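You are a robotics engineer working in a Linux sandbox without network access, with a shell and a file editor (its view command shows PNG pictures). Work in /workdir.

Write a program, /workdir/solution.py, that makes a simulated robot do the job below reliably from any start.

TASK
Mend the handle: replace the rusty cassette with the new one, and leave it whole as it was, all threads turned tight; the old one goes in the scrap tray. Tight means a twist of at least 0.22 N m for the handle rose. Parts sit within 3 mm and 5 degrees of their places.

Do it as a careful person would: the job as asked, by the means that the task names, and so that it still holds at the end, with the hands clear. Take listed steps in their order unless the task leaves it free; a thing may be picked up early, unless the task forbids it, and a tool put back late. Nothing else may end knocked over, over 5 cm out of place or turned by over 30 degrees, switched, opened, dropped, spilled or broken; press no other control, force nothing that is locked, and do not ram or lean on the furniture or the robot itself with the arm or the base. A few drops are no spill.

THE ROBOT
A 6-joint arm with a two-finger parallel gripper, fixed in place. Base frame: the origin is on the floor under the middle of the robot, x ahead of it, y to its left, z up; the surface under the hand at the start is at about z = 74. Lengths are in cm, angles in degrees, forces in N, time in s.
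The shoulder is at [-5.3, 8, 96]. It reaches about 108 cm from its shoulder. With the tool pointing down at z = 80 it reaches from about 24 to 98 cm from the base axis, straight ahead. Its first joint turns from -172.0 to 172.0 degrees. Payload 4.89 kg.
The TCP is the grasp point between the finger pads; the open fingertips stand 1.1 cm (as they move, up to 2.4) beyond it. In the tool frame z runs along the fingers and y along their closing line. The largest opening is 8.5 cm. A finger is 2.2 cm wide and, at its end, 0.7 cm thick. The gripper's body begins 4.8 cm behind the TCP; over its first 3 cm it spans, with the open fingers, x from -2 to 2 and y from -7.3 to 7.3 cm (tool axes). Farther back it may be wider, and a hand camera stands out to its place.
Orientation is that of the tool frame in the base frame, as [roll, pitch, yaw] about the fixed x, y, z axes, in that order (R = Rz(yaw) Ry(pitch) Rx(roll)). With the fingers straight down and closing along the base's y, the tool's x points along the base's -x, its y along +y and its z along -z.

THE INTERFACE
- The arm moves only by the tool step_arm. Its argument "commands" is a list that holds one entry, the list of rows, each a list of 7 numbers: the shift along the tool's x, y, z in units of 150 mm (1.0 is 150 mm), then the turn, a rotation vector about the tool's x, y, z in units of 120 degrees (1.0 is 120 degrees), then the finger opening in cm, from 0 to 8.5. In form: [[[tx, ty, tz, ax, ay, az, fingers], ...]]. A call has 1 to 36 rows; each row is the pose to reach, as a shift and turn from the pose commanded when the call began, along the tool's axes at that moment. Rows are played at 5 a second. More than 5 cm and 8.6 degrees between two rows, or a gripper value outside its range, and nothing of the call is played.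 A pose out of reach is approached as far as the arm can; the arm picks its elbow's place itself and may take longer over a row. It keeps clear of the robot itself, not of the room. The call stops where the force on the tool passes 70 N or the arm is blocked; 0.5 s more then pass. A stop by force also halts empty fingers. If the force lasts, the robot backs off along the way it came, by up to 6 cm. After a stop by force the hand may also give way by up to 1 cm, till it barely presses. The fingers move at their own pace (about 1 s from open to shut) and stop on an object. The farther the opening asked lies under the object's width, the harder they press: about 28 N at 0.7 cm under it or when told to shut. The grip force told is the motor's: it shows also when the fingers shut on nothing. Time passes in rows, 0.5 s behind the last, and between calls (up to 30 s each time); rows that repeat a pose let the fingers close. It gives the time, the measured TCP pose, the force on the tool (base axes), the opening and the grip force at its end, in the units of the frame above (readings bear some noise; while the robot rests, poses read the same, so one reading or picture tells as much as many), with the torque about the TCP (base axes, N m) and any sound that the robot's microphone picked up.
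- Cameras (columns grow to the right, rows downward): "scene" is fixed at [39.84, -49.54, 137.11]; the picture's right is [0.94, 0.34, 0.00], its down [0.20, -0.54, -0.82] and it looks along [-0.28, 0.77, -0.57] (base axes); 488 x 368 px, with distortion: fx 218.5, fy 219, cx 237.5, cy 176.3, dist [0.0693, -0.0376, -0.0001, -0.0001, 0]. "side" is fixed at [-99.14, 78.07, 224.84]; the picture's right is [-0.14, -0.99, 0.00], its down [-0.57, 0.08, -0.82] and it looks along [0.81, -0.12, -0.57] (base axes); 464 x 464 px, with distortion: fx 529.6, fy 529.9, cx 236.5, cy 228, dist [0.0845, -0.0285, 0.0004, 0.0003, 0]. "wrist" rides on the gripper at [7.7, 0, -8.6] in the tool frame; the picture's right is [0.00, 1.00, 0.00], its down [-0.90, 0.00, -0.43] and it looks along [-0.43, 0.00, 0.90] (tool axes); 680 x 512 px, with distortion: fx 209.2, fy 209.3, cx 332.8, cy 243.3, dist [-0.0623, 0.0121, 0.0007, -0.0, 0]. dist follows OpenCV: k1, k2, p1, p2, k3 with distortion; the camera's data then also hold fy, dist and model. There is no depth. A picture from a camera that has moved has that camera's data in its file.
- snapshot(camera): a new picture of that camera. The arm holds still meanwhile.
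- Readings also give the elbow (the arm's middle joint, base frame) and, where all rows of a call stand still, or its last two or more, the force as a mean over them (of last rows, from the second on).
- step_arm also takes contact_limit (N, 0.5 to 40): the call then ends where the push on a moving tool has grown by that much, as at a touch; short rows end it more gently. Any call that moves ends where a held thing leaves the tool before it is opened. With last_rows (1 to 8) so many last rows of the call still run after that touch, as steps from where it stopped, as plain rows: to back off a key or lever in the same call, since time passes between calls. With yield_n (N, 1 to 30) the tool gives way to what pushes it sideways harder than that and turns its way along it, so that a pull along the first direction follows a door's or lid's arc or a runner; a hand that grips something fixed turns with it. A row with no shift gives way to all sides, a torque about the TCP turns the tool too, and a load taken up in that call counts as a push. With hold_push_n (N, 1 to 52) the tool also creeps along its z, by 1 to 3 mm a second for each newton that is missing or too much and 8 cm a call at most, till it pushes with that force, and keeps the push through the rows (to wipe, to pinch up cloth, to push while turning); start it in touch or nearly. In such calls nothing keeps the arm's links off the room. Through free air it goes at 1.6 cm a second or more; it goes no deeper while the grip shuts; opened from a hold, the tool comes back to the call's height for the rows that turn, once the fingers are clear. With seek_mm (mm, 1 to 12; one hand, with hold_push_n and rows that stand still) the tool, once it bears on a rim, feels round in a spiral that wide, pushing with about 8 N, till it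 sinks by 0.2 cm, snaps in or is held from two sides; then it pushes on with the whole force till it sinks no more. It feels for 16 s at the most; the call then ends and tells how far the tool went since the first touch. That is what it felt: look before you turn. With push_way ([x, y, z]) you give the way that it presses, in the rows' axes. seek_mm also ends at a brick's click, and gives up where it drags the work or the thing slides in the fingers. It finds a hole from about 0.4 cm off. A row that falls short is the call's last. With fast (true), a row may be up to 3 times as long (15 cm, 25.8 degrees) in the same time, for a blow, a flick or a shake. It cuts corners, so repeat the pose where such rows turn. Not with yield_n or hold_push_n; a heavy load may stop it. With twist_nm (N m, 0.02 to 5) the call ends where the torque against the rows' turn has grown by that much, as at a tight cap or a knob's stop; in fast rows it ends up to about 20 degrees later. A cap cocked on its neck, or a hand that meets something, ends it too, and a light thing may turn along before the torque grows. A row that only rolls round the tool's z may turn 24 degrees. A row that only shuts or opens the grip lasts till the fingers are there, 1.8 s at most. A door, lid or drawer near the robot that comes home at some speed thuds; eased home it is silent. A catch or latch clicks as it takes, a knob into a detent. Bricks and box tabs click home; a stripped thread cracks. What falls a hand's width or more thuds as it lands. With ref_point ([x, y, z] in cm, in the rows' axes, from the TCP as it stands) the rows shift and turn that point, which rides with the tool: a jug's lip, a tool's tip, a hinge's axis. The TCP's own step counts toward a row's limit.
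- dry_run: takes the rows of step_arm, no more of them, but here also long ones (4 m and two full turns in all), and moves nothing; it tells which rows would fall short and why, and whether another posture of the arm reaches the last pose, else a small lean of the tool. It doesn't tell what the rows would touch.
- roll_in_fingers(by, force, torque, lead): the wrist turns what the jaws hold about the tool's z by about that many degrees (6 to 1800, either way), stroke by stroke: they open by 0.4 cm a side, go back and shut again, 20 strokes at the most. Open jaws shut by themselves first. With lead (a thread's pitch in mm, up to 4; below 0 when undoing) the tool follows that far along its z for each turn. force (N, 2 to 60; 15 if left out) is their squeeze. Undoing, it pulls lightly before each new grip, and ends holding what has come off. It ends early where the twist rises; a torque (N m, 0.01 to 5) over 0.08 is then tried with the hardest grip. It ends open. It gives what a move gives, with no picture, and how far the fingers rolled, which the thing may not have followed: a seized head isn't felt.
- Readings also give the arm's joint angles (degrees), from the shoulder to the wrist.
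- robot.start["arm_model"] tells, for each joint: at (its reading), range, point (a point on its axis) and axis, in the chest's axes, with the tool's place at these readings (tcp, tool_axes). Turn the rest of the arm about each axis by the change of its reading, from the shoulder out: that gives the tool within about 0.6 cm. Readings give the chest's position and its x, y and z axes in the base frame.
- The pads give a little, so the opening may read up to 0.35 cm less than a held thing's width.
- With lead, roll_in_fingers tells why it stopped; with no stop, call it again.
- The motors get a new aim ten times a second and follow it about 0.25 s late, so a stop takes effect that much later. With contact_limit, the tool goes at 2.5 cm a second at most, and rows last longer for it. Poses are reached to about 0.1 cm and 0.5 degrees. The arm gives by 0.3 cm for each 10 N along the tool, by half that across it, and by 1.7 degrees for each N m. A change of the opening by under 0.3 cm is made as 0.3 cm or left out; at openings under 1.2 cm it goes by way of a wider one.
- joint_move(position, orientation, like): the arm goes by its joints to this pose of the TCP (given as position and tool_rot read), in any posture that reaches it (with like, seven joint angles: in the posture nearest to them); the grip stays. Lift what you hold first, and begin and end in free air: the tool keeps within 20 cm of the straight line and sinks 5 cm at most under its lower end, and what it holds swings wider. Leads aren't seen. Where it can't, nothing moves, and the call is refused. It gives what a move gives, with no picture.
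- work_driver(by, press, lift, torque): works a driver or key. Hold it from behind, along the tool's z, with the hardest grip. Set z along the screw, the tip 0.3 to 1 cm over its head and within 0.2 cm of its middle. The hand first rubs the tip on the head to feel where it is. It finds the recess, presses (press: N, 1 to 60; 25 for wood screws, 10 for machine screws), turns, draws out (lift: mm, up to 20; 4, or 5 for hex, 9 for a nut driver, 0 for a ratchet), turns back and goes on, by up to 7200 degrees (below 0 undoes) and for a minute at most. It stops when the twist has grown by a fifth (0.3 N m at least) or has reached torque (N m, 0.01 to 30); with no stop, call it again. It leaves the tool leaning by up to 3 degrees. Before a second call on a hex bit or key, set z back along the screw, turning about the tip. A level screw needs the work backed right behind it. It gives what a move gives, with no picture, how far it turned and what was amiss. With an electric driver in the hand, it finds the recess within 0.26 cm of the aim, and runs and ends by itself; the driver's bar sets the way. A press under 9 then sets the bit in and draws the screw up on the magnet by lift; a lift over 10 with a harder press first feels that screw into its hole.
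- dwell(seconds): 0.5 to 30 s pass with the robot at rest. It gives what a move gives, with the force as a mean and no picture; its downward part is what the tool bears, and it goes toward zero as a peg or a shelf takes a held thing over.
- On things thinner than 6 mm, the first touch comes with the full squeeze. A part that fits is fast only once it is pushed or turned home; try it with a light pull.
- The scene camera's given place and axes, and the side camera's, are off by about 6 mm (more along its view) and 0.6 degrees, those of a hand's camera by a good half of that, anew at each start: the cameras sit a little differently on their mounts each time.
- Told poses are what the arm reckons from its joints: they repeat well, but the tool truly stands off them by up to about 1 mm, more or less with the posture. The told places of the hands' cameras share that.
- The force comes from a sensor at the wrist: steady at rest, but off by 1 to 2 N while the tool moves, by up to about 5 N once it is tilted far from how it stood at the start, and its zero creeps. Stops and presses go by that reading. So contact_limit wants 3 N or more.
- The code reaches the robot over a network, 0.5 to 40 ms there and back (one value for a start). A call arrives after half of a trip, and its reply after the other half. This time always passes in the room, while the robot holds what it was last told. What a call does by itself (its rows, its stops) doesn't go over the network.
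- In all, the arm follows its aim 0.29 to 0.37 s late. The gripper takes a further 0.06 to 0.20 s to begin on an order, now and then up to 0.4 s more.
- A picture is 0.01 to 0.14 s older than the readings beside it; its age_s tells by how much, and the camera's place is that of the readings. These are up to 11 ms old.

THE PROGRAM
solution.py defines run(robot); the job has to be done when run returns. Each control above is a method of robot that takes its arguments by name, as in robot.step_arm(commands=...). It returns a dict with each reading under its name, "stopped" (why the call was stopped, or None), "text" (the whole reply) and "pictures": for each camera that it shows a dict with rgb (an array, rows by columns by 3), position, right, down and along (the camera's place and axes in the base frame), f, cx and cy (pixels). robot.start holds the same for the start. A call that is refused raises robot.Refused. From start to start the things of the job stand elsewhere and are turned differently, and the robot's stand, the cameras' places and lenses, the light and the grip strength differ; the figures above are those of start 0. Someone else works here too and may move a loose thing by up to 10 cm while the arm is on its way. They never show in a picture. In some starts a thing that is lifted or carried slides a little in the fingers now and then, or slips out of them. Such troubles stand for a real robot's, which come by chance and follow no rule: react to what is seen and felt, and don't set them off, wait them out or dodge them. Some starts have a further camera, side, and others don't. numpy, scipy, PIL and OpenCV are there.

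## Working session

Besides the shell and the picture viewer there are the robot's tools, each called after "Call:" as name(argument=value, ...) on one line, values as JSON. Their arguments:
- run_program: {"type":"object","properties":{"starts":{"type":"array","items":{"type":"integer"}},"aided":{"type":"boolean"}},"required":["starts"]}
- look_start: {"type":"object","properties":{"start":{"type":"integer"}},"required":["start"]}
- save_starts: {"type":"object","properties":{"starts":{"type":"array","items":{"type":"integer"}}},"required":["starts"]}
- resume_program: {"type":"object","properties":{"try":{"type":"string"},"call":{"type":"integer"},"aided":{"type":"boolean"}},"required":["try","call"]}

Start 0 reads:
time: 0.0
position: [18.32, 40.63, 103.7]
tool_rot: [179.9, 0.0, -180.0]
force: [0.0, 0.0, 0.0]
wrist_torque: [0.0, 0.0, 0.0]
gripper_width: 8.51
finger_force: 0.0
joint angles: [54.7, -10.4, 0.0, 115.0, 104.7, 90.0, 54.8]
elbow: [1.0, -5.9, 137.81]
chest position: [-0.0, 0.02, 96.01]
chest axes: [[1.0, 0.0, 0.0], [0.0, 1.0, 0.0], [0.0, 0.0, 1.0]]
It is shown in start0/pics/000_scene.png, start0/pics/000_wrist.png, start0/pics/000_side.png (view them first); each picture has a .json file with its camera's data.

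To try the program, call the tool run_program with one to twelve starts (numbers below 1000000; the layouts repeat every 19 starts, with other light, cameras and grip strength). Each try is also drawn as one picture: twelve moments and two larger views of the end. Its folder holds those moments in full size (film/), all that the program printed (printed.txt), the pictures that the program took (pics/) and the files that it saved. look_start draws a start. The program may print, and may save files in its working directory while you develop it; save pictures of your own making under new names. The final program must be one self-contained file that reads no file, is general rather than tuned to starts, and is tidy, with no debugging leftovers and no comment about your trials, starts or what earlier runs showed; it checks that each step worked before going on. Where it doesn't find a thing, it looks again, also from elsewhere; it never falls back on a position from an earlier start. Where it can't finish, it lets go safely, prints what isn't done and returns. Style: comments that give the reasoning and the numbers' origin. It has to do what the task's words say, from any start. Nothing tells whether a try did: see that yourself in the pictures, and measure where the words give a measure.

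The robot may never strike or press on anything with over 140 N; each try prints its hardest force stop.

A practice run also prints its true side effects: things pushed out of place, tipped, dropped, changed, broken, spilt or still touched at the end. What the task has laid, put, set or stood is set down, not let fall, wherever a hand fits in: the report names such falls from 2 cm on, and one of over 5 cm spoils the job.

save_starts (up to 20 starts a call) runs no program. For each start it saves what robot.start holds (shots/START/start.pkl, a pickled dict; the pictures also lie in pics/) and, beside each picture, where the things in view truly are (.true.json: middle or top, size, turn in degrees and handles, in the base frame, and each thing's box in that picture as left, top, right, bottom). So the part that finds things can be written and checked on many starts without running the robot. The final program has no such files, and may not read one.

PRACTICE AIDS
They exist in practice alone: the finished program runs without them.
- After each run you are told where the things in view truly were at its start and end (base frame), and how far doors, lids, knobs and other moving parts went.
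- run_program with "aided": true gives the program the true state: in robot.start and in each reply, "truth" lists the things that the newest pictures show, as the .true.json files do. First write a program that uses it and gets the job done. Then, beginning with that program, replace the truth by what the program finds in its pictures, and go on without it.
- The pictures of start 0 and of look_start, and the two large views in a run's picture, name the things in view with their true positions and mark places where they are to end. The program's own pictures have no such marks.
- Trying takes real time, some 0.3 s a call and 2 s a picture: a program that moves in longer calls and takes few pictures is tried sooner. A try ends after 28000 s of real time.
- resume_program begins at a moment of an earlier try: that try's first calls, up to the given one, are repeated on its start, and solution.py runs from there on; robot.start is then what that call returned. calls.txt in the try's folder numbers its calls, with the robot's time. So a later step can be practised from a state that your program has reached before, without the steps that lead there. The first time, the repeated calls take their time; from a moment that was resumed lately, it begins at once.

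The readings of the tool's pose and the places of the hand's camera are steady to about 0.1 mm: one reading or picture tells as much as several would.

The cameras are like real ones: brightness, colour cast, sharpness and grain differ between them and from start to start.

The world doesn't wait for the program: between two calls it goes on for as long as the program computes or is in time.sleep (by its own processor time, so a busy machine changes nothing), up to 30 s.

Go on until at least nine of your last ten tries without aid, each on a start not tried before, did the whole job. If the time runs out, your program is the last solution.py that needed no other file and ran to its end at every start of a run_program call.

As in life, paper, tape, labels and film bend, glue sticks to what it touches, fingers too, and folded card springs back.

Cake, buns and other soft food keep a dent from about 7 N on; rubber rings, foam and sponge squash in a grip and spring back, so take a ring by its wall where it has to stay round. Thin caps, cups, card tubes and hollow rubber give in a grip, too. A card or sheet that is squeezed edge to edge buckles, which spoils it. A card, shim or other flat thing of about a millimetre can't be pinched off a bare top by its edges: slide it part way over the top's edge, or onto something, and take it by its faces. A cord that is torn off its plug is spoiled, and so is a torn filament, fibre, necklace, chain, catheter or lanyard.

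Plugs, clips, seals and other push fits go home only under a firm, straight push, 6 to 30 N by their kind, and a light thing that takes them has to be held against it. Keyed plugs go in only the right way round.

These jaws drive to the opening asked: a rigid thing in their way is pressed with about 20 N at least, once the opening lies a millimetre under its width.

```bash
cd /workdir; ls -laR . | head -50; for f in start0/pics/*.json; do echo $f; cat $f; echo; done; nproc; free -g; python3 -c "import cv2, numpy, scipy; print(cv2.__version__, numpy.__version__, scipy.__version__)"
```

```text
.:
total 16
drwxr-xr-x  4 agent agent 4096 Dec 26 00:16 .
drwxr-xr-x 22 root  root  4096 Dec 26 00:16 ..
drwxr-xr-x  2 agent agent 4096 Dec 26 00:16 pics
drwxr-xr-x  3 agent agent 4096 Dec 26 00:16 start0

./pics:
total 8
drwxr-xr-x 2 agent agent 4096 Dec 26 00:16 .
drwxr-xr-x 4 agent agent 4096 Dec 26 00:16 ..

./start0:
total 12
drwxr-xr-x 3 agent agent 4096 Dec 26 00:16 .
drwxr-xr-x 4 agent agent 4096 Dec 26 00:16 ..
drwxr-xr-x 2 agent agent 4096 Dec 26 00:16 pics

./start0/pics:
total 1184
drwxr-xr-x 2 agent agent   4096 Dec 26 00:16 .
drwxr-xr-x 3 agent agent   4096 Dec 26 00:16 ..
-rw-r--r-- 1 agent agent    276 Jan  1  1970 000_scene.json
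-rw-r--r-- 1 agent agent 285093 Jan  1  1970 000_scene.png
-rw-r--r-- 1 agent agent    276 Jan  1  1970 000_side.json
-rw-r--r-- 1 agent agent 352380 Jan  1  1970 000_side.png
-rw-r--r-- 1 agent agent    266 Jan  1  1970 000_wrist.json
-rw-r--r-- 1 agent agent 545152 Jan  1  1970 000_wrist.png
start0/pics/000_scene.json
{"position": [39.84, -49.54, 137.11], "right": [0.9391, 0.3437, 0.0], "down": [0.1961, -0.5358, -0.8212], "along": [-0.2822, 0.7712, -0.5706], "f": 218.5, "cx": 237.5, "cy": 176.3, "fy": 219.0, "dist": [0.0693, -0.0376, -0.0001, -0.0001, 0], "model": "radial", "age_s": 0.046}
start0/pics/000_side.json
{"position": [-99.14, 78.07, 224.84], "right": [-0.1426, -0.9898, 0.0], "down": [-0.5676, 0.0818, -0.8192], "along": [0.8109, -0.1168, -0.5734], "f": 529.6, "cx": 236.5, "cy": 228.0, "fy": 529.9, "dist": [0.0845, -0.0285, 0.0004, 0.0003, 0], "model": "radial", "age_s": 0.031}
start0/pics/000_wrist.json
{"position": [10.56, 40.67, 112.19], "right": [0.0014, 1.0, 0.001], "down": [0.903, -0.0017, 0.4296], "along": [0.4296, 0.0003, -0.903], "f": 209.2, "cx": 332.8, "cy": 243.3, "fy": 209.3, "dist": [-0.0623, 0.0121, 0.0007, -0.0, 0], "model": "radial", "age_s": 0.034}
2
               total        used        free      shared  buff/cache   available
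Mem:               3           0           3           0           0           3
Swap:              0           0           0
4.12.0 2.3.5 1.16.1
```

View /workdir/start0/pics/000_scene.png

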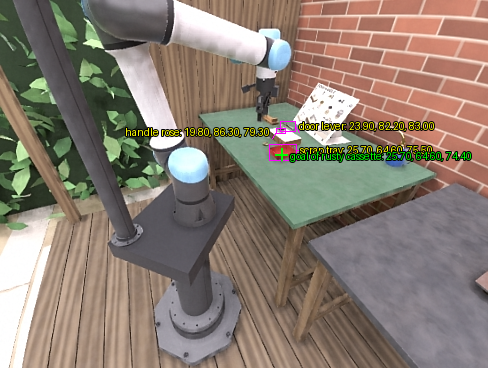

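View /workdir/start0/pics/000_wrist.png

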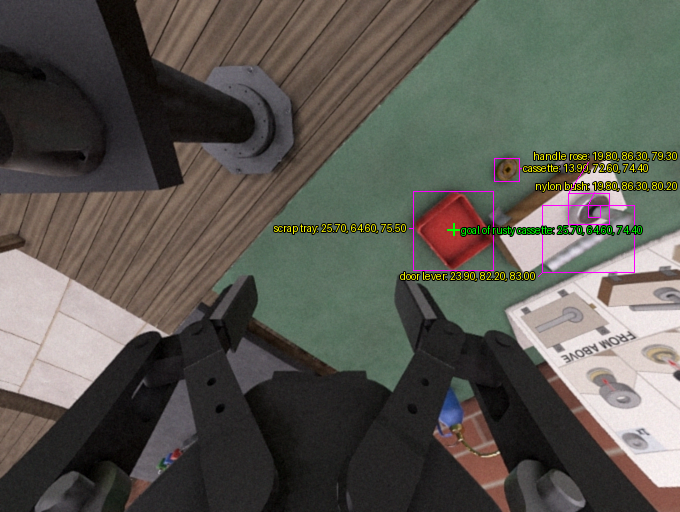

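View /workdir/start0/pics/000_side.png

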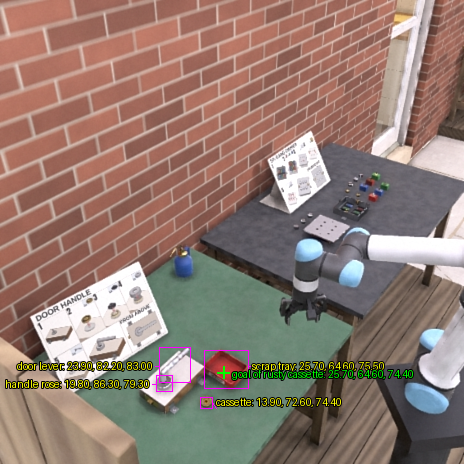

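Call:
save_starts(starts=[0,1,2,3,4,5,6,7,8,9,10,11,12,13,14,15,16,17,18])

```text
shots/0: start.pkl, pics/000_scene.true.json, pics/000_wrist.true.json, pics/000_side.true.json
shots/1: start.pkl, pics/000_scene.true.json, pics/000_wrist.true.json, pics/000_side.true.json
shots/2: start.pkl, pics/000_scene.true.json, pics/000_wrist.true.json, pics/000_side.true.json
shots/3: start.pkl, pics/000_scene.true.json, pics/000_wrist.true.json, pics/000_side.true.json
shots/4: start.pkl, pics/000_scene.true.json, pics/000_wrist.true.json, pics/000_side.true.json
shots/5: start.pkl, pics/000_scene.true.json, pics/000_wrist.true.json, pics/000_side.true.json
shots/6: start.pkl, pics/000_scene.true.json, pics/000_wrist.true.json, pics/000_side.true.json
shots/7: start.pkl, pics/000_scene.true.json, pics/000_wrist.true.json, pics/000_side.true.json
shots/8: start.pkl, pics/000_scene.true.json, pics/000_wrist.true.json, pics/000_side.true.json
shots/9: start.pkl, pics/000_scene.true.json, pics/000_wrist.true.json, pics/000_side.true.json
shots/10: start.pkl, pics/000_scene.true.json, pics/000_wrist.true.json, pics/000_side.true.json
shots/11: start.pkl, pics/000_scene.true.json, pics/000_wrist.true.json, pics/000_side.true.json
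shots/12: start.pkl, pics/000_scene.true.json, pics/000_wrist.true.json, pics/000_side.true.json
shots/13: start.pkl, pics/000_scene.true.json, pics/000_wrist.true.json, pics/000_side.true.json
shots/14: start.pkl, pics/000_scene.true.json, pics/000_wrist.true.json, pics/000_side.true.json
shots/15: start.pkl, pics/000_scene.true.json, pics/000_wrist.true.json, pics/000_side.true.json
shots/16: start.pkl, pics/000_scene.true.json, pics/000_wrist.true.json, pics/000_side.true.json
shots/17: start.pkl, pics/000_scene.true.json, pics/000_wrist.true.json, pics/000_side.true.json
shots/18: start.pkl, pics/000_scene.true.json, pics/000_wrist.true.json, pics/000_side.true.json
```

```bash
cd /workdir; ls -R shots/0; cat shots/0/pics/000_wrist.true.json; echo; cat shots/0/pics/000_side.true.json; echo; python3 -c "
import pickle
d=pickle.load(open('shots/0/start.pkl','rb'))
for k,v in d.items():
    if k=='pictures':
        for c,p in v.items():
            print(c,{a:(b if a!='rgb' else b.shape) for a,b in p.items()})
    else: print(k,repr(v))
"
```

```text
shots/0:
pics
start.pkl

shots/0/pics:
000_scene.json
000_scene.png
000_scene.true.json
000_side.json
000_side.png
000_side.true.json
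000_wrist.json
000_wrist.png
000_wrist.true.json
{"time_s": 0.0, "things": [{"name": "cassette", "centre": [13.9, 72.6, 74.4], "size": [3.8, 3.8, 0.8], "yaw": -123.0, "tilt": 0, "foot_top_z": [74.0, 74.8], "box": [494, 158, 519, 181]}, {"name": "nylon bush", "centre": [19.8, 86.3, 80.2], "size": [3.7, 3.7, 1.2], "yaw": -45.0, "tilt": 0, "foot_top_z": [79.6, 80.8], "box": [588, 205, 600, 217]}, {"name": "handle rose", "centre": [19.8, 86.3, 79.3], "size": [5.2, 5.2, 1.6], "yaw": -45.0, "tilt": 0, "foot_top_z": [78.5, 80.1], "box": [568, 193, 609, 224]}, {"name": "door lever", "centre": [23.9, 82.2, 83.0], "size": [13.4, 1.9, 4.4], "yaw": -45.0, "tilt": 0, "foot_top_z": [80.8, 85.2], "box": [542, 205, 634, 272]}, {"name": "lev scrap", "top": [25.7, 64.6, 74.4], "size": [12.4, 9.4], "yaw": -136.0}, {"name": "scrap tray", "centre": [25.7, 64.6, 75.5], "size": [13.0, 10.0, 3.0], "yaw": -136.0, "tilt": 0, "foot_top_z": [74.0, 77.0], "box": [413, 191, 493, 270]}]}
{"time_s": 0.0, "things": [{"name": "cassette", "centre": [13.9, 72.6, 74.4], "size": [3.8, 3.8, 0.8], "yaw": -123.0, "tilt": 0, "foot_top_z": [74.0, 74.8], "box": [200, 397, 212, 408]}, {"name": "nylon bush", "centre": [19.8, 86.3, 80.2], "size": [3.7, 3.7, 1.2], "yaw": -45.0, "tilt": 0, "foot_top_z": [79.6, 80.8]}, {"name": "handle rose", "centre": [19.8, 86.3, 79.3], "size": [5.2, 5.2, 1.6], "yaw": -45.0, "tilt": 0, "foot_top_z": [78.5, 80.1], "box": [156, 375, 172, 391]}, {"name": "door lever", "centre": [23.9, 82.2, 83.0], "size": [13.4, 1.9, 4.4], "yaw": -45.0, "tilt": 0, "foot_top_z": [80.8, 85.2], "box": [159, 347, 190, 382]}, {"name": "lev scrap", "top": [25.7, 64.6, 74.4], "size": [12.4, 9.4], "yaw": -136.0}, {"name": "scrap tray", "centre": [25.7, 64.6, 75.5], "size": [13.0, 10.0, 3.0], "yaw": -136.0, "tilt":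 0, "foot_top_z": [74.0, 77.0], "box": [204, 350, 248, 388]}]}
stopped None
text 'time: 0.0\nposition: [18.32, 40.63, 103.7]\ntool_rot: [179.9, 0.0, -180.0]\nforce: [0.0, 0.0, 0.0]\nwrist_torque: [0.0, 0.0, 0.0]\ngripper_width: 8.51\nfinger_force: 0.0\njoint angles: [54.7, -10.4, 0.0, 115.0, 104.7, 90.0, 54.8]\nelbow: [1.0, -5.9, 137.81]\nchest position: [-0.0, 0.02, 96.01]\nchest axes: [[1.0, 0.0, 0.0], [0.0, 1.0, 0.0], [0.0, 0.0, 1.0]]'
time 0.0
position [18.32, 40.63, 103.7]
tool_rot [179.9, 0.0, -180.0]
force [0.0, 0.0, 0.0]
wrist_torque [0.0, 0.0, 0.0]
gripper_width 8.51
finger_force 0.0
joint angles [54.7, -10.4, 0.0, 115.0, 104.7, 90.0, 54.8]
elbow [1.0, -5.9, 137.81]
chest position [-0.0, 0.02, 96.01]
chest axes [[1.0, 0.0, 0.0], [0.0, 1.0, 0.0], [0.0, 0.0, 1.0]]
scene {'position': array([ 39.84, -49.54, 137.11]), 'right': array([0.9391, 0.3437, 0.    ]), 'down': array([ 0.1961, -0.5358, -0.8212]), 'along': array([-0.2822,  0.7712, -0.5706]), 'f': 218.5, 'cx': 237.5, 'cy': 176.3, 'fy': 219.0, 'dist': array([ 0.0693, -0.0376, -0.0001, -0.0001,  0.    ]), 'model': 'radial', 'age_s': 0.046, 'rgb': (368, 488, 3)}
wrist {'position': array([ 10.56,  40.67, 112.19]), 'right': array([0.0014, 1.    , 0.001 ]), 'down': array([ 0.903 , -0.0017,  0.4296]), 'along': array([ 4.296e-01,  3.000e-04, -9.030e-01]), 'f': 209.2, 'cx': 332.8, 'cy': 243.3, 'fy': 209.3, 'dist': array([-0.0623,  0.0121,  0.0007, -0.    ,  0.    ]), 'model': 'radial', 'age_s': 0.034, 'rgb': (512, 680, 3)}
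side {'position': array([-99.14,  78.07, 224.84]), 'right': array([-0.1426, -0.9898,  0.    ]), 'down': array([-0.5676,  0.0818, -0.8192]), 'along': array([ 0.8109, -0.1168, -0.5734]), 'f': 529.6, 'cx': 236.5, 'cy': 228.0, 'fy': 529.9, 'dist': array([ 0.0845, -0.0285,  0.0004,  0.0003,  0.    ]), 'model': 'radial', 'age_s': 0.031, 'rgb': (464, 464, 3)}
arm_model {'at': [54.74, -10.39, 0.0, 115.03, 104.72, 89.99, 54.76], 'range': [[-170.0, 170.0], [-95.0, 112.0], [0.0, 0.0], [2.0, 164.0], [-66.0, 273.0], [-170.0, 170.0], [-175.0, 175.0]], 'point': [[6.0, 0.0, 0.0], [-5.27, 7.97, 0.0], [-5.27, 7.97, 0.0], [1.0, -5.85, 41.8], [22.9, 25.11, 31.89], [12.53, 32.45, 31.89], [18.31, 40.62, 21.9]], 'axis': [[0.0, 0.0, 1.0], [-0.8165, 0.5773, 0.0], [0.0, 0.0, 0.0], [-0.8165, 0.5773, 0.0], [0.8165, -0.5773, 0.0], [-0.5773, -0.8165, -0.0013], [0.0006, 0.0012, -1.0]], 'slides': [False, False, False, False, False, False, False], 'tcp': [18.32, 40.64, 7.7], 'tool_axes': [[-1.0, 0.0003, -0.0006], [0.0003, 1.0, 0.0012], [0.0006, 0.0012, -1.0]]}
```

```bash
cd /workdir; python3 -c "
import pickle,json,glob
for s in range(19):
    d=pickle.load(open(f'shots/{s}/start.pkl','rb'))
    print(s,d['position'],d['tool_rot'],d['joint angles'] if 'joint angles' in d else None, list(d['pictures']), d.get('chest position'))
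    seen={}
    for f in glob.glob(f'shots/{s}/pics/*.true.json'):
        t=json.load(open(f))
        for o in (t if isinstance(t,list) else t.get('things',[])):
            seen.setdefault(o['name'],o)
    for n,o in seen.items(): print('    ',{k:v for k,v in o.items() if k!='box'})
"
```

```text
0 [18.32, 40.63, 103.7] [179.9, 0.0, -180.0] [54.7, -10.4, 0.0, 115.0, 104.7, 90.0, 54.8] ['scene', 'wrist', 'side'] [-0.0, 0.02, 96.01]
     {'name': 'cassette', 'centre': [13.9, 72.6, 74.4], 'size': [3.8, 3.8, 0.8], 'yaw': -123.0, 'tilt': 0, 'foot_top_z': [74.0, 74.8]}
     {'name': 'nylon bush', 'centre': [19.8, 86.3, 80.2], 'size': [3.7, 3.7, 1.2], 'yaw': -45.0, 'tilt': 0, 'foot_top_z': [79.6, 80.8]}
     {'name': 'handle rose', 'centre': [19.8, 86.3, 79.3], 'size': [5.2, 5.2, 1.6], 'yaw': -45.0, 'tilt': 0, 'foot_top_z': [78.5, 80.1]}
     {'name': 'door lever', 'centre': [23.9, 82.2, 83.0], 'size': [13.4, 1.9, 4.4], 'yaw': -45.0, 'tilt': 0, 'foot_top_z': [80.8, 85.2]}
     {'name': 'lev scrap', 'top': [25.7, 64.6, 74.4], 'size': [12.4, 9.4], 'yaw': -136.0}
     {'name': 'scrap tray', 'centre': [25.7, 64.6, 75.5], 'size': [13.0, 10.0, 3.0], 'yaw': -136.0, 'tilt': 0, 'foot_top_z': [74.0, 77.0]}
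1 [11.46, 59.25, 105.32] [-180.0, 0.0, -180.0] [71.7, 13.0, 0.0, 88.6, 101.6, 90.0, 71.7] ['scene', 'wrist', 'side'] [0.0, 0.01, 95.99]
     {'name': 'cassette', 'centre': [30.0, 61.3, 74.4], 'size': [3.8, 3.8, 0.8], 'yaw': 157.0, 'tilt': 0, 'foot_top_z': [74.0, 74.8]}
     {'name': 'nylon bush', 'centre': [12.7, 79.2, 80.2], 'size': [3.7, 3.7, 1.2], 'yaw': -45.0, 'tilt': 0, 'foot_top_z': [79.6, 80.8]}
     {'name': 'handle rose', 'centre': [12.7, 79.2, 79.3], 'size': [5.2, 5.2, 1.6], 'yaw': -45.0, 'tilt': 0, 'foot_top_z': [78.5, 80.1]}
     {'name': 'door lever', 'centre': [16.8, 75.1, 83.0], 'size': [13.4, 1.9, 4.4], 'yaw': -45.0, 'tilt': 0, 'foot_top_z': [80.8, 85.2]}
     {'name': 'lev scrap', 'top': [41.7, 55.2, 74.4], 'size': [12.4, 9.4], 'yaw': -45.0}
     {'name': 'scrap tray', 'centre': [41.7, 55.2, 75.5], 'size': [13.0, 10.0, 3.0], 'yaw': -45.0, 'tilt': 0, 'foot_top_z': [74.0, 77.0]}
2 [-16.99, 51.44, 102.81] [-179.8, -0.1, -180.0] [100.3, 9.6, 0.0, 96.5, 105.9, 89.8, 100.2] ['scene', 'wrist', 'side'] [0.0, 0.01, 95.99]
     {'name': 'cassette', 'centre': [21.3, 69.3, 74.4], 'size': [3.8, 3.8, 0.8], 'yaw': 82.0, 'tilt': 0, 'foot_top_z': [74.0, 74.8]}
     {'name': 'handle rose', 'centre': [16.3, 89.8, 79.3], 'size': [5.2, 5.2, 1.6], 'yaw': -45.0, 'tilt': 0, 'foot_top_z': [78.5, 80.1]}
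     {'name': 'door lever', 'centre': [20.3, 85.7, 83.0], 'size': [13.4, 1.9, 4.4], 'yaw': -45.0, 'tilt': 0, 'foot_top_z': [80.8, 85.2]}
     {'name': 'lev scrap', 'top': [45.3, 65.8, 74.4], 'size': [12.4, 9.4], 'yaw': -45.0}
3 [29.35, 52.95, 107.1] [179.9, 0.1, -179.9] [52.8, 10.3, 0.0, 89.2, 99.7, 90.0, 52.7] ['scene', 'wrist', 'side'] [0.0, -0.0, 96.0]
     {'name': 'cassette', 'centre': [6.9, 70.3, 74.4], 'size': [3.8, 3.8, 0.8], 'yaw': -158.0, 'tilt': 0, 'foot_top_z': [74.0, 74.8]}
     {'name': 'nylon bush', 'centre': [16.3, 75.7, 80.2], 'size': [3.7, 3.7, 1.2], 'yaw': -45.0, 'tilt': 0, 'foot_top_z': [79.6, 80.8]}
     {'name': 'handle rose', 'centre': [16.3, 75.7, 79.3], 'size': [5.2, 5.2, 1.6], 'yaw': -45.0, 'tilt': 0, 'foot_top_z': [78.5, 80.1]}
     {'name': 'door lever', 'centre': [20.3, 71.6, 83.0], 'size': [13.4, 1.9, 4.4], 'yaw': -45.0, 'tilt': 0, 'foot_top_z': [80.8, 85.2]}
     {'name': 'lev scrap', 'top': [45.3, 51.6, 74.4], 'size': [12.4, 9.4], 'yaw': -45.0}
     {'name': 'scrap tray', 'centre': [45.3, 51.6, 75.5], 'size': [13.0, 10.0, 3.0], 'yaw': -45.0, 'tilt': 0, 'foot_top_z': [74.0, 77.0]}
4 [4.19, 56.47, 113.02] [-180.0, 0.0, -180.0] [78.1, 7.7, 0.0, 83.6, 91.3, 90.0, 78.1] ['scene', 'wrist', 'side'] [0.01, 0.01, 96.0]
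     {'name': 'cassette', 'centre': [33.8, 70.7, 74.4], 'size': [3.8, 3.8, 0.8], 'yaw': 173.0, 'tilt': 0, 'foot_top_z': [74.0, 74.8]}
     {'name': 'handle rose', 'centre': [16.3, 75.7, 79.3], 'size': [5.2, 5.2, 1.6], 'yaw': -45.0, 'tilt': 0, 'foot_top_z': [78.5, 80.1]}
     {'name': 'door lever', 'centre': [20.3, 71.6, 83.0], 'size': [13.4, 1.9, 4.4], 'yaw': -45.0, 'tilt': 0, 'foot_top_z': [80.8, 85.2]}
     {'name': 'lev scrap', 'top': [30.5, 48.4, 74.4], 'size': [12.4, 9.4], 'yaw': 113.0}
5 [-14.58, 53.73, 103.44] [-179.9, 0.0, -179.9] [97.5, 11.0, 0.0, 93.9, 104.8, 89.9, 97.4] ['scene', 'wrist', 'side'] [0.01, 0.0, 95.98]
     {'name': 'cassette', 'centre': [26.0, 80.2, 74.4], 'size': [3.8, 3.8, 0.8], 'yaw': 30.0, 'tilt': 0, 'foot_top_z': [74.0, 74.8]}
     {'name': 'handle rose', 'centre': [12.7, 79.2, 79.3], 'size': [5.2, 5.2, 1.6], 'yaw': -45.0, 'tilt': 0, 'foot_top_z': [78.5, 80.1]}
     {'name': 'door lever', 'centre': [16.8, 75.1, 83.0], 'size': [13.4, 1.9, 4.4], 'yaw': -45.0, 'tilt': 0, 'foot_top_z': [80.8, 85.2]}
     {'name': 'lev scrap', 'top': [41.7, 55.2, 74.4], 'size': [12.4, 9.4], 'yaw': -45.0}
6 [-11.18, 53.97, 109.04] [-180.0, 0.0, -179.9] [94.0, 8.3, 0.0, 88.8, 97.1, 90.0, 93.9] ['scene', 'wrist', 'side'] [0.0, -0.01, 96.0]
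     {'name': 'cassette', 'centre': [33.7, 71.2, 74.4], 'size': [3.8, 3.8, 0.8], 'yaw': -99.0, 'tilt': 0, 'foot_top_z': [74.0, 74.8]}
     {'name': 'nylon bush', 'centre': [16.3, 89.8, 80.2], 'size': [3.7, 3.7, 1.2], 'yaw': -45.0, 'tilt': 0, 'foot_top_z': [79.6, 80.8]}
     {'name': 'handle rose', 'centre': [16.3, 89.8, 79.3], 'size': [5.2, 5.2, 1.6], 'yaw': -45.0, 'tilt': 0, 'foot_top_z': [78.5, 80.1]}
     {'name': 'door lever', 'centre': [20.3, 85.7, 83.0], 'size': [13.4, 1.9, 4.4], 'yaw': -45.0, 'tilt': 0, 'foot_top_z': [80.8, 85.2]}
     {'name': 'lev scrap', 'top': [45.3, 65.8, 74.4], 'size': [12.4, 9.4], 'yaw': -45.0}
7 [47.1, 43.76, 111.7] [180.0, -0.1, -180.0] [33.9, 12.8, 0.0, 79.5, 92.2, 90.0, 33.9] ['scene', 'wrist', 'side'] [-0.02, 0.0, 95.99]
     {'name': 'cassette', 'centre': [39.0, 68.0, 74.4], 'size': [3.8, 3.8, 0.8], 'yaw': 34.0, 'tilt': 0, 'foot_top_z': [74.0, 74.8]}
     {'name': 'nylon bush', 'centre': [19.8, 72.1, 80.2], 'size': [3.7, 3.7, 1.2], 'yaw': -45.0, 'tilt': 0, 'foot_top_z': [79.6, 80.8]}
     {'name': 'handle rose', 'centre': [19.8, 72.1, 79.3], 'size': [5.2, 5.2, 1.6], 'yaw': -45.0, 'tilt': 0, 'foot_top_z': [78.5, 80.1]}
     {'name': 'door lever', 'centre': [23.9, 68.0, 83.0], 'size': [13.4, 1.9, 4.4], 'yaw': -45.0, 'tilt': 0, 'foot_top_z': [80.8, 85.2]}
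     {'name': 'lev scrap', 'top': [33.2, 49.4, 74.4], 'size': [12.4, 9.4], 'yaw': -115.0}
     {'name': 'scrap tray', 'centre': [33.2, 49.4, 75.5], 'size': [13.0, 10.0, 3.0], 'yaw': -115.0, 'tilt': 0, 'foot_top_z': [74.0, 77.0]}
8 [-4.61, 43.42, 102.83] [179.9, 0.0, -180.0] [86.3, -6.7, 0.0, 113.2, 106.6, 90.0, 86.3] ['scene', 'wrist', 'side'] [0.01, 0.01, 95.99]
     {'name': 'cassette', 'centre': [39.4, 55.2, 74.4], 'size': [3.8, 3.8, 0.8], 'yaw': -124.0, 'tilt': 0, 'foot_top_z': [74.0, 74.8]}
     {'name': 'nylon bush', 'centre': [26.9, 79.2, 80.2], 'size': [3.7, 3.7, 1.2], 'yaw': -45.0, 'tilt': 0, 'foot_top_z': [79.6, 80.8]}
     {'name': 'handle rose', 'centre': [26.9, 79.2, 79.3], 'size': [5.2, 5.2, 1.6], 'yaw': -45.0, 'tilt': 0, 'foot_top_z': [78.5, 80.1]}
     {'name': 'door lever', 'centre': [31.0, 75.1, 83.0], 'size': [13.4, 1.9, 4.4], 'yaw': -45.0, 'tilt': 0, 'foot_top_z': [80.8, 85.2]}
     {'name': 'lev scrap', 'top': [48.4, 70.5, 74.4], 'size': [12.4, 9.4], 'yaw': 59.0}
9 [43.3, 42.2, 110.01] [180.0, 0.0, 180.0] [34.7, 7.7, 0.0, 88.0, 95.8, 90.0, 34.8] ['scene', 'wrist', 'side'] [0.0, -0.0, 96.0]
     {'name': 'cassette', 'centre': [25.1, 76.7, 74.4], 'size': [3.8, 3.8, 0.8], 'yaw': -10.0, 'tilt': 0, 'foot_top_z': [74.0, 74.8]}
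     {'name': 'handle rose', 'centre': [12.7, 72.1, 79.3], 'size': [5.2, 5.2, 1.6], 'yaw': -45.0, 'tilt': 0, 'foot_top_z': [78.5, 80.1]}
     {'name': 'door lever', 'centre': [16.8, 68.0, 83.0], 'size': [13.4, 1.9, 4.4], 'yaw': -45.0, 'tilt': 0, 'foot_top_z': [80.8, 85.2]}
     {'name': 'lev scrap', 'top': [41.7, 48.1, 74.4], 'size': [12.4, 9.4], 'yaw': -45.0}
     {'name': 'scrap tray', 'centre': [41.7, 48.1, 75.5], 'size': [13.0, 10.0, 3.0], 'yaw': -45.0, 'tilt': 0, 'foot_top_z': [74.0, 77.0]}
10 [28.75, 41.1, 111.03] [179.9, 0.1, 180.0] [44.5, -5.5, 0.0, 100.1, 94.6, 90.0, 44.5] ['scene', 'wrist', 'side'] [-0.01, 0.01, 96.0]
     {'name': 'cassette', 'centre': [53.4, 63.6, 74.4], 'size': [3.8, 3.8, 0.8], 'yaw': 33.0, 'tilt': 0, 'foot_top_z': [74.0, 74.8]}
     {'name': 'nylon bush', 'centre': [33.9, 79.2, 80.2], 'size': [3.7, 3.7, 1.2], 'yaw': -45.0, 'tilt': 0, 'foot_top_z': [79.6, 80.8]}
     {'name': 'handle rose', 'centre': [33.9, 79.2, 79.3], 'size': [5.2, 5.2, 1.6], 'yaw': -45.0, 'tilt': 0, 'foot_top_z': [78.5, 80.1]}
     {'name': 'door lever', 'centre': [38.0, 75.1, 83.0], 'size': [13.4, 1.9, 4.4], 'yaw': -45.0, 'tilt': 0, 'foot_top_z': [80.8, 85.2]}
     {'name': 'lev scrap', 'top': [62.9, 55.2, 74.4], 'size': [12.4, 9.4], 'yaw': -45.0}
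11 [-2.42, 54.2, 105.85] [180.0, 0.0, 180.0] [84.7, 6.6, 0.0, 95.5, 102.0, 90.0, 84.7] ['scene', 'wrist', 'side'] [-0.0, 0.0, 96.01]
     {'name': 'cassette', 'centre': [26.1, 67.6, 74.4], 'size': [3.8, 3.8, 0.8], 'yaw': -33.0, 'tilt': 0, 'foot_top_z': [74.0, 74.8]}
     {'name': 'nylon bush', 'centre': [19.8, 86.3, 80.2], 'size': [3.7, 3.7, 1.2], 'yaw': -45.0, 'tilt': 0, 'foot_top_z': [79.6, 80.8]}
     {'name': 'handle rose', 'centre': [19.8, 86.3, 79.3], 'size': [5.2, 5.2, 1.6], 'yaw': -45.0, 'tilt': 0, 'foot_top_z': [78.5, 80.1]}
     {'name': 'door lever', 'centre': [23.9, 82.2, 83.0], 'size': [13.4, 1.9, 4.4], 'yaw': -45.0, 'tilt': 0, 'foot_top_z': [80.8, 85.2]}
     {'name': 'lev scrap', 'top': [48.8, 62.2, 74.4], 'size': [12.4, 9.4], 'yaw': -45.0}
12 [39.3, 48.86, 110.28] [180.0, -0.1, -180.0] [42.6, 11.6, 0.0, 83.0, 94.6, 89.9, 42.6] ['scene', 'wrist', 'side'] [0.0, -0.0, 95.99]
     {'name': 'cassette', 'centre': [12.4, 69.2, 74.4], 'size': [3.8, 3.8, 0.8], 'yaw': 120.0, 'tilt': 0, 'foot_top_z': [74.0, 74.8]}
     {'name': 'nylon bush', 'centre': [16.3, 82.7, 80.2], 'size': [3.7, 3.7, 1.2], 'yaw': -45.0, 'tilt': 0, 'foot_top_z': [79.6, 80.8]}
     {'name': 'handle rose', 'centre': [16.3, 82.7, 79.3], 'size': [5.2, 5.2, 1.6], 'yaw': -45.0, 'tilt': 0, 'foot_top_z': [78.5, 80.1]}
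     {'name': 'door lever', 'centre': [20.3, 78.6, 83.0], 'size': [13.4, 1.9, 4.4], 'yaw': -45.0, 'tilt': 0, 'foot_top_z': [80.8, 85.2]}
     {'name': 'lev scrap', 'top': [40.5, 60.9, 74.4], 'size': [12.4, 9.4], 'yaw': -99.0}
     {'name': 'scrap tray', 'centre': [40.5, 60.9, 75.5], 'size': [13.0, 10.0, 3.0], 'yaw': -99.0, 'tilt': 0, 'foot_top_z': [74.0, 77.0]}
13 [30.05, 35.26, 106.29] [-179.9, -0.1, 180.0] [37.4, -10.8, 0.0, 111.4, 100.6, 90.0, 37.4] ['scene', 'wrist', 'side'] [0.01, -0.01, 96.0]
     {'name': 'cassette', 'centre': [32.2, 61.3, 74.4], 'size': [3.8, 3.8, 0.8], 'yaw': -87.0, 'tilt': 0, 'foot_top_z': [74.0, 74.8]}
     {'name': 'nylon bush', 'centre': [19.8, 86.3, 80.2], 'size': [3.7, 3.7, 1.2], 'yaw': -45.0, 'tilt': 0, 'foot_top_z': [79.6, 80.8]}
     {'name': 'handle rose', 'centre': [19.8, 86.3, 79.3], 'size': [5.2, 5.2, 1.6], 'yaw': -45.0, 'tilt': 0, 'foot_top_z': [78.5, 80.1]}
     {'name': 'door lever', 'centre': [23.9, 82.2, 83.0], 'size': [13.4, 1.9, 4.4], 'yaw': -45.0, 'tilt': 0, 'foot_top_z': [80.8, 85.2]}
     {'name': 'lev scrap', 'top': [42.8, 68.4, 74.4], 'size': [12.4, 9.4], 'yaw': 0.0}
14 [-8.32, 56.81, 103.22] [180.0, 0.1, -180.0] [91.0, 12.4, 0.0, 92.5, 104.9, 90.1, 90.9] ['scene', 'wrist', 'side'] [-0.0, 0.01, 96.01]
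     {'name': 'cassette', 'centre': [28.1, 58.3, 74.4], 'size': [3.8, 3.8, 0.8], 'yaw': 74.0, 'tilt': 0, 'foot_top_z': [74.0, 74.8]}
     {'name': 'handle rose', 'centre': [19.8, 79.2, 79.3], 'size': [5.2, 5.2, 1.6], 'yaw': -45.0, 'tilt': 0, 'foot_top_z': [78.5, 80.1]}
     {'name': 'door lever', 'centre': [23.9, 75.1, 83.0], 'size': [13.4, 1.9, 4.4], 'yaw': -45.0, 'tilt': 0, 'foot_top_z': [80.8, 85.2]}
     {'name': 'lev scrap', 'top': [39.3, 54.4, 74.4], 'size': [12.4, 9.4], 'yaw': -119.0}
15 [57.53, 15.01, 106.92] [180.0, 0.0, -180.0] [1.8, 4.7, 0.0, 96.0, 100.7, 90.0, 1.8] ['scene', 'wrist', 'side'] [-0.01, 0.0, 96.03]
     {'name': 'cassette', 'centre': [49.3, 62.1, 74.4], 'size': [3.8, 3.8, 0.8], 'yaw': 126.0, 'tilt': 0, 'foot_top_z': [74.0, 74.8]}
     {'name': 'handle rose', 'centre': [30.4, 75.7, 79.3], 'size': [5.2, 5.2, 1.6], 'yaw': -45.0, 'tilt': 0, 'foot_top_z': [78.5, 80.1]}
     {'name': 'door lever', 'centre': [34.5, 71.6, 83.0], 'size': [13.4, 1.9, 4.4], 'yaw': -45.0, 'tilt': 0, 'foot_top_z': [80.8, 85.2]}
     {'name': 'lev scrap', 'top': [59.4, 51.6, 74.4], 'size': [12.4, 9.4], 'yaw': -45.0}
16 [13.34, 48.71, 104.3] [-180.0, 0.0, -180.0] [65.6, -0.7, 0.0, 105.4, 104.7, 90.0, 65.7] ['scene', 'wrist', 'side'] [-0.01, -0.01, 96.0]
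     {'name': 'cassette', 'centre': [27.8, 57.5, 74.4], 'size': [3.8, 3.8, 0.8], 'yaw': 118.0, 'tilt': 0, 'foot_top_z': [74.0, 74.8]}
     {'name': 'nylon bush', 'centre': [12.7, 79.2, 80.2], 'size': [3.7, 3.7, 1.2], 'yaw': -45.0, 'tilt': 0, 'foot_top_z': [79.6, 80.8]}
     {'name': 'handle rose', 'centre': [12.7, 79.2, 79.3], 'size': [5.2, 5.2, 1.6], 'yaw': -45.0, 'tilt': 0, 'foot_top_z': [78.5, 80.1]}
     {'name': 'door lever', 'centre': [16.8, 75.1, 83.0], 'size': [13.4, 1.9, 4.4], 'yaw': -45.0, 'tilt': 0, 'foot_top_z': [80.8, 85.2]}
     {'name': 'lev scrap', 'top': [41.7, 55.2, 74.4], 'size': [12.4, 9.4], 'yaw': -45.0}
     {'name': 'scrap tray', 'centre': [41.7, 55.2, 75.5], 'size': [13.0, 10.0, 3.0], 'yaw': -45.0, 'tilt': 0, 'foot_top_z': [74.0, 77.0]}
17 [12.61, 56.5, 105.31] [180.0, 0.0, -180.0] [69.7, 9.5, 0.0, 92.9, 102.4, 90.0, 69.7] ['scene', 'wrist', 'side'] [0.0, 0.0, 96.02]
     {'name': 'cassette', 'centre': [3.0, 55.6, 74.4], 'size': [3.8, 3.8, 0.8], 'yaw': 33.0, 'tilt': 0, 'foot_top_z': [74.0, 74.8]}
     {'name': 'nylon bush', 'centre': [9.2, 75.7, 80.2], 'size': [3.7, 3.7, 1.2], 'yaw': -45.0, 'tilt': 0, 'foot_top_z': [79.6, 80.8]}
     {'name': 'handle rose', 'centre': [9.2, 75.7, 79.3], 'size': [5.2, 5.2, 1.6], 'yaw': -45.0, 'tilt': 0, 'foot_top_z': [78.5, 80.1]}
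     {'name': 'door lever', 'centre': [13.3, 71.6, 83.0], 'size': [13.4, 1.9, 4.4], 'yaw': -45.0, 'tilt': 0, 'foot_top_z': [80.8, 85.2]}
     {'name': 'lev scrap', 'top': [38.2, 51.6, 74.4], 'size': [12.4, 9.4], 'yaw': -45.0}
     {'name': 'scrap tray', 'centre': [38.2, 51.6, 75.5], 'size': [13.0, 10.0, 3.0], 'yaw': -45.0, 'tilt': 0, 'foot_top_z': [74.0, 77.0]}
     {'name': 'leaflet', 'centre': [39.0, 85.5, 87.3], 'size': [42.0, 19.3, 26.5], 'yaw': -57.0, 'tilt': 0, 'foot_top_z': [74.0, 100.5]}
18 [40.2, 26.32, 106.77] [-180.0, 0.0, 180.0] [19.5, -10.2, 0.0, 110.3, 100.0, 90.0, 19.5] ['scene', 'wrist', 'side'] [0.0, -0.02, 96.0]
     {'name': 'cassette', 'centre': [73.3, 39.5, 74.4], 'size': [3.8, 3.8, 0.8], 'yaw': -78.0, 'tilt': 0, 'foot_top_z': [74.0, 74.8]}
     {'name': 'handle rose', 'centre': [65.0, 47.0, 79.3], 'size': [5.2, 5.2, 1.6], 'yaw': -90.0, 'tilt': 0, 'foot_top_z': [78.5, 80.1]}
     {'name': 'door lever', 'centre': [65.0, 41.2, 83.0], 'size': [13.4, 1.9, 4.4], 'yaw': -90.0, 'tilt': 0, 'foot_top_z': [80.8, 85.2]}
     {'name': 'lev scrap', 'top': [65.3, 24.0, 74.4], 'size': [12.4, 9.4], 'yaw': -23.0}
     {'name': 'scrap tray', 'centre': [65.3, 24.0, 75.5], 'size': [13.0, 10.0, 3.0], 'yaw': -23.0, 'tilt': 0, 'foot_top_z': [74.0, 77.0]}
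```

```bash
cd /workdir; mkdir -p v; python3 -c "
import cv2, numpy as np
for cam,nc,sc in (('wrist',3,0.75),('side',4,0.9),('scene',4,0.9)):
    ims=[cv2.imread(f'shots/{s}/pics/000_{cam}.png') for s in range(19)]
    print(cam,[i.shape for i in ims])
    h,w=ims[0].shape[:2]
    ims=[cv2.resize(i,(int(w*sc),int(h*sc)),interpolation=cv2.INTER_AREA) for i in ims]
    for s,i in enumerate(ims): cv2.putText(i,str(s),(5,25),0,0.8,(0,255,255),2)
    n=nc*3
    for k in range(0,19,n):
        g=ims[k:k+n]
        while len(g)%nc: g.append(np.zeros_like(ims[0]))
        cv2.imwrite(f'v/{cam}_{k}.png',np.vstack([np.hstack(g[j:j+nc]) for j in range(0,len(g),nc)]))
"; ls v
```

```text
wrist [(512, 680, 3), (512, 680, 3), (512, 680, 3), (512, 680, 3), (512, 680, 3), (512, 680, 3), (512, 680, 3), (512, 680, 3), (512, 680, 3), (512, 680, 3), (512, 680, 3), (512, 680, 3), (512, 680, 3), (512, 680, 3), (512, 680, 3), (512, 680, 3), (512, 680, 3), (512, 680, 3), (512, 680, 3)]
side [(464, 464, 3), (464, 464, 3), (464, 464, 3), (464, 464, 3), (464, 464, 3), (464, 464, 3), (464, 464, 3), (464, 464, 3), (464, 464, 3), (464, 464, 3), (464, 464, 3), (464, 464, 3), (464, 464, 3), (464, 464, 3), (464, 464, 3), (464, 464, 3), (464, 464, 3), (464, 464, 3), (464, 464, 3)]
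scene [(368, 488, 3), (368, 488, 3), (368, 488, 3), (368, 488, 3), (368, 488, 3), (368, 488, 3), (368, 488, 3), (368, 488, 3), (368, 488, 3), (368, 488, 3), (368, 488, 3), (368, 488, 3), (368, 488, 3), (368, 488, 3), (368, 488, 3), (368, 488, 3), (368, 488, 3), (368, 488, 3), (368, 488, 3)]
scene_0.png
scene_12.png
side_0.png
side_12.png
wrist_0.png
wrist_18.png
wrist_9.png
```

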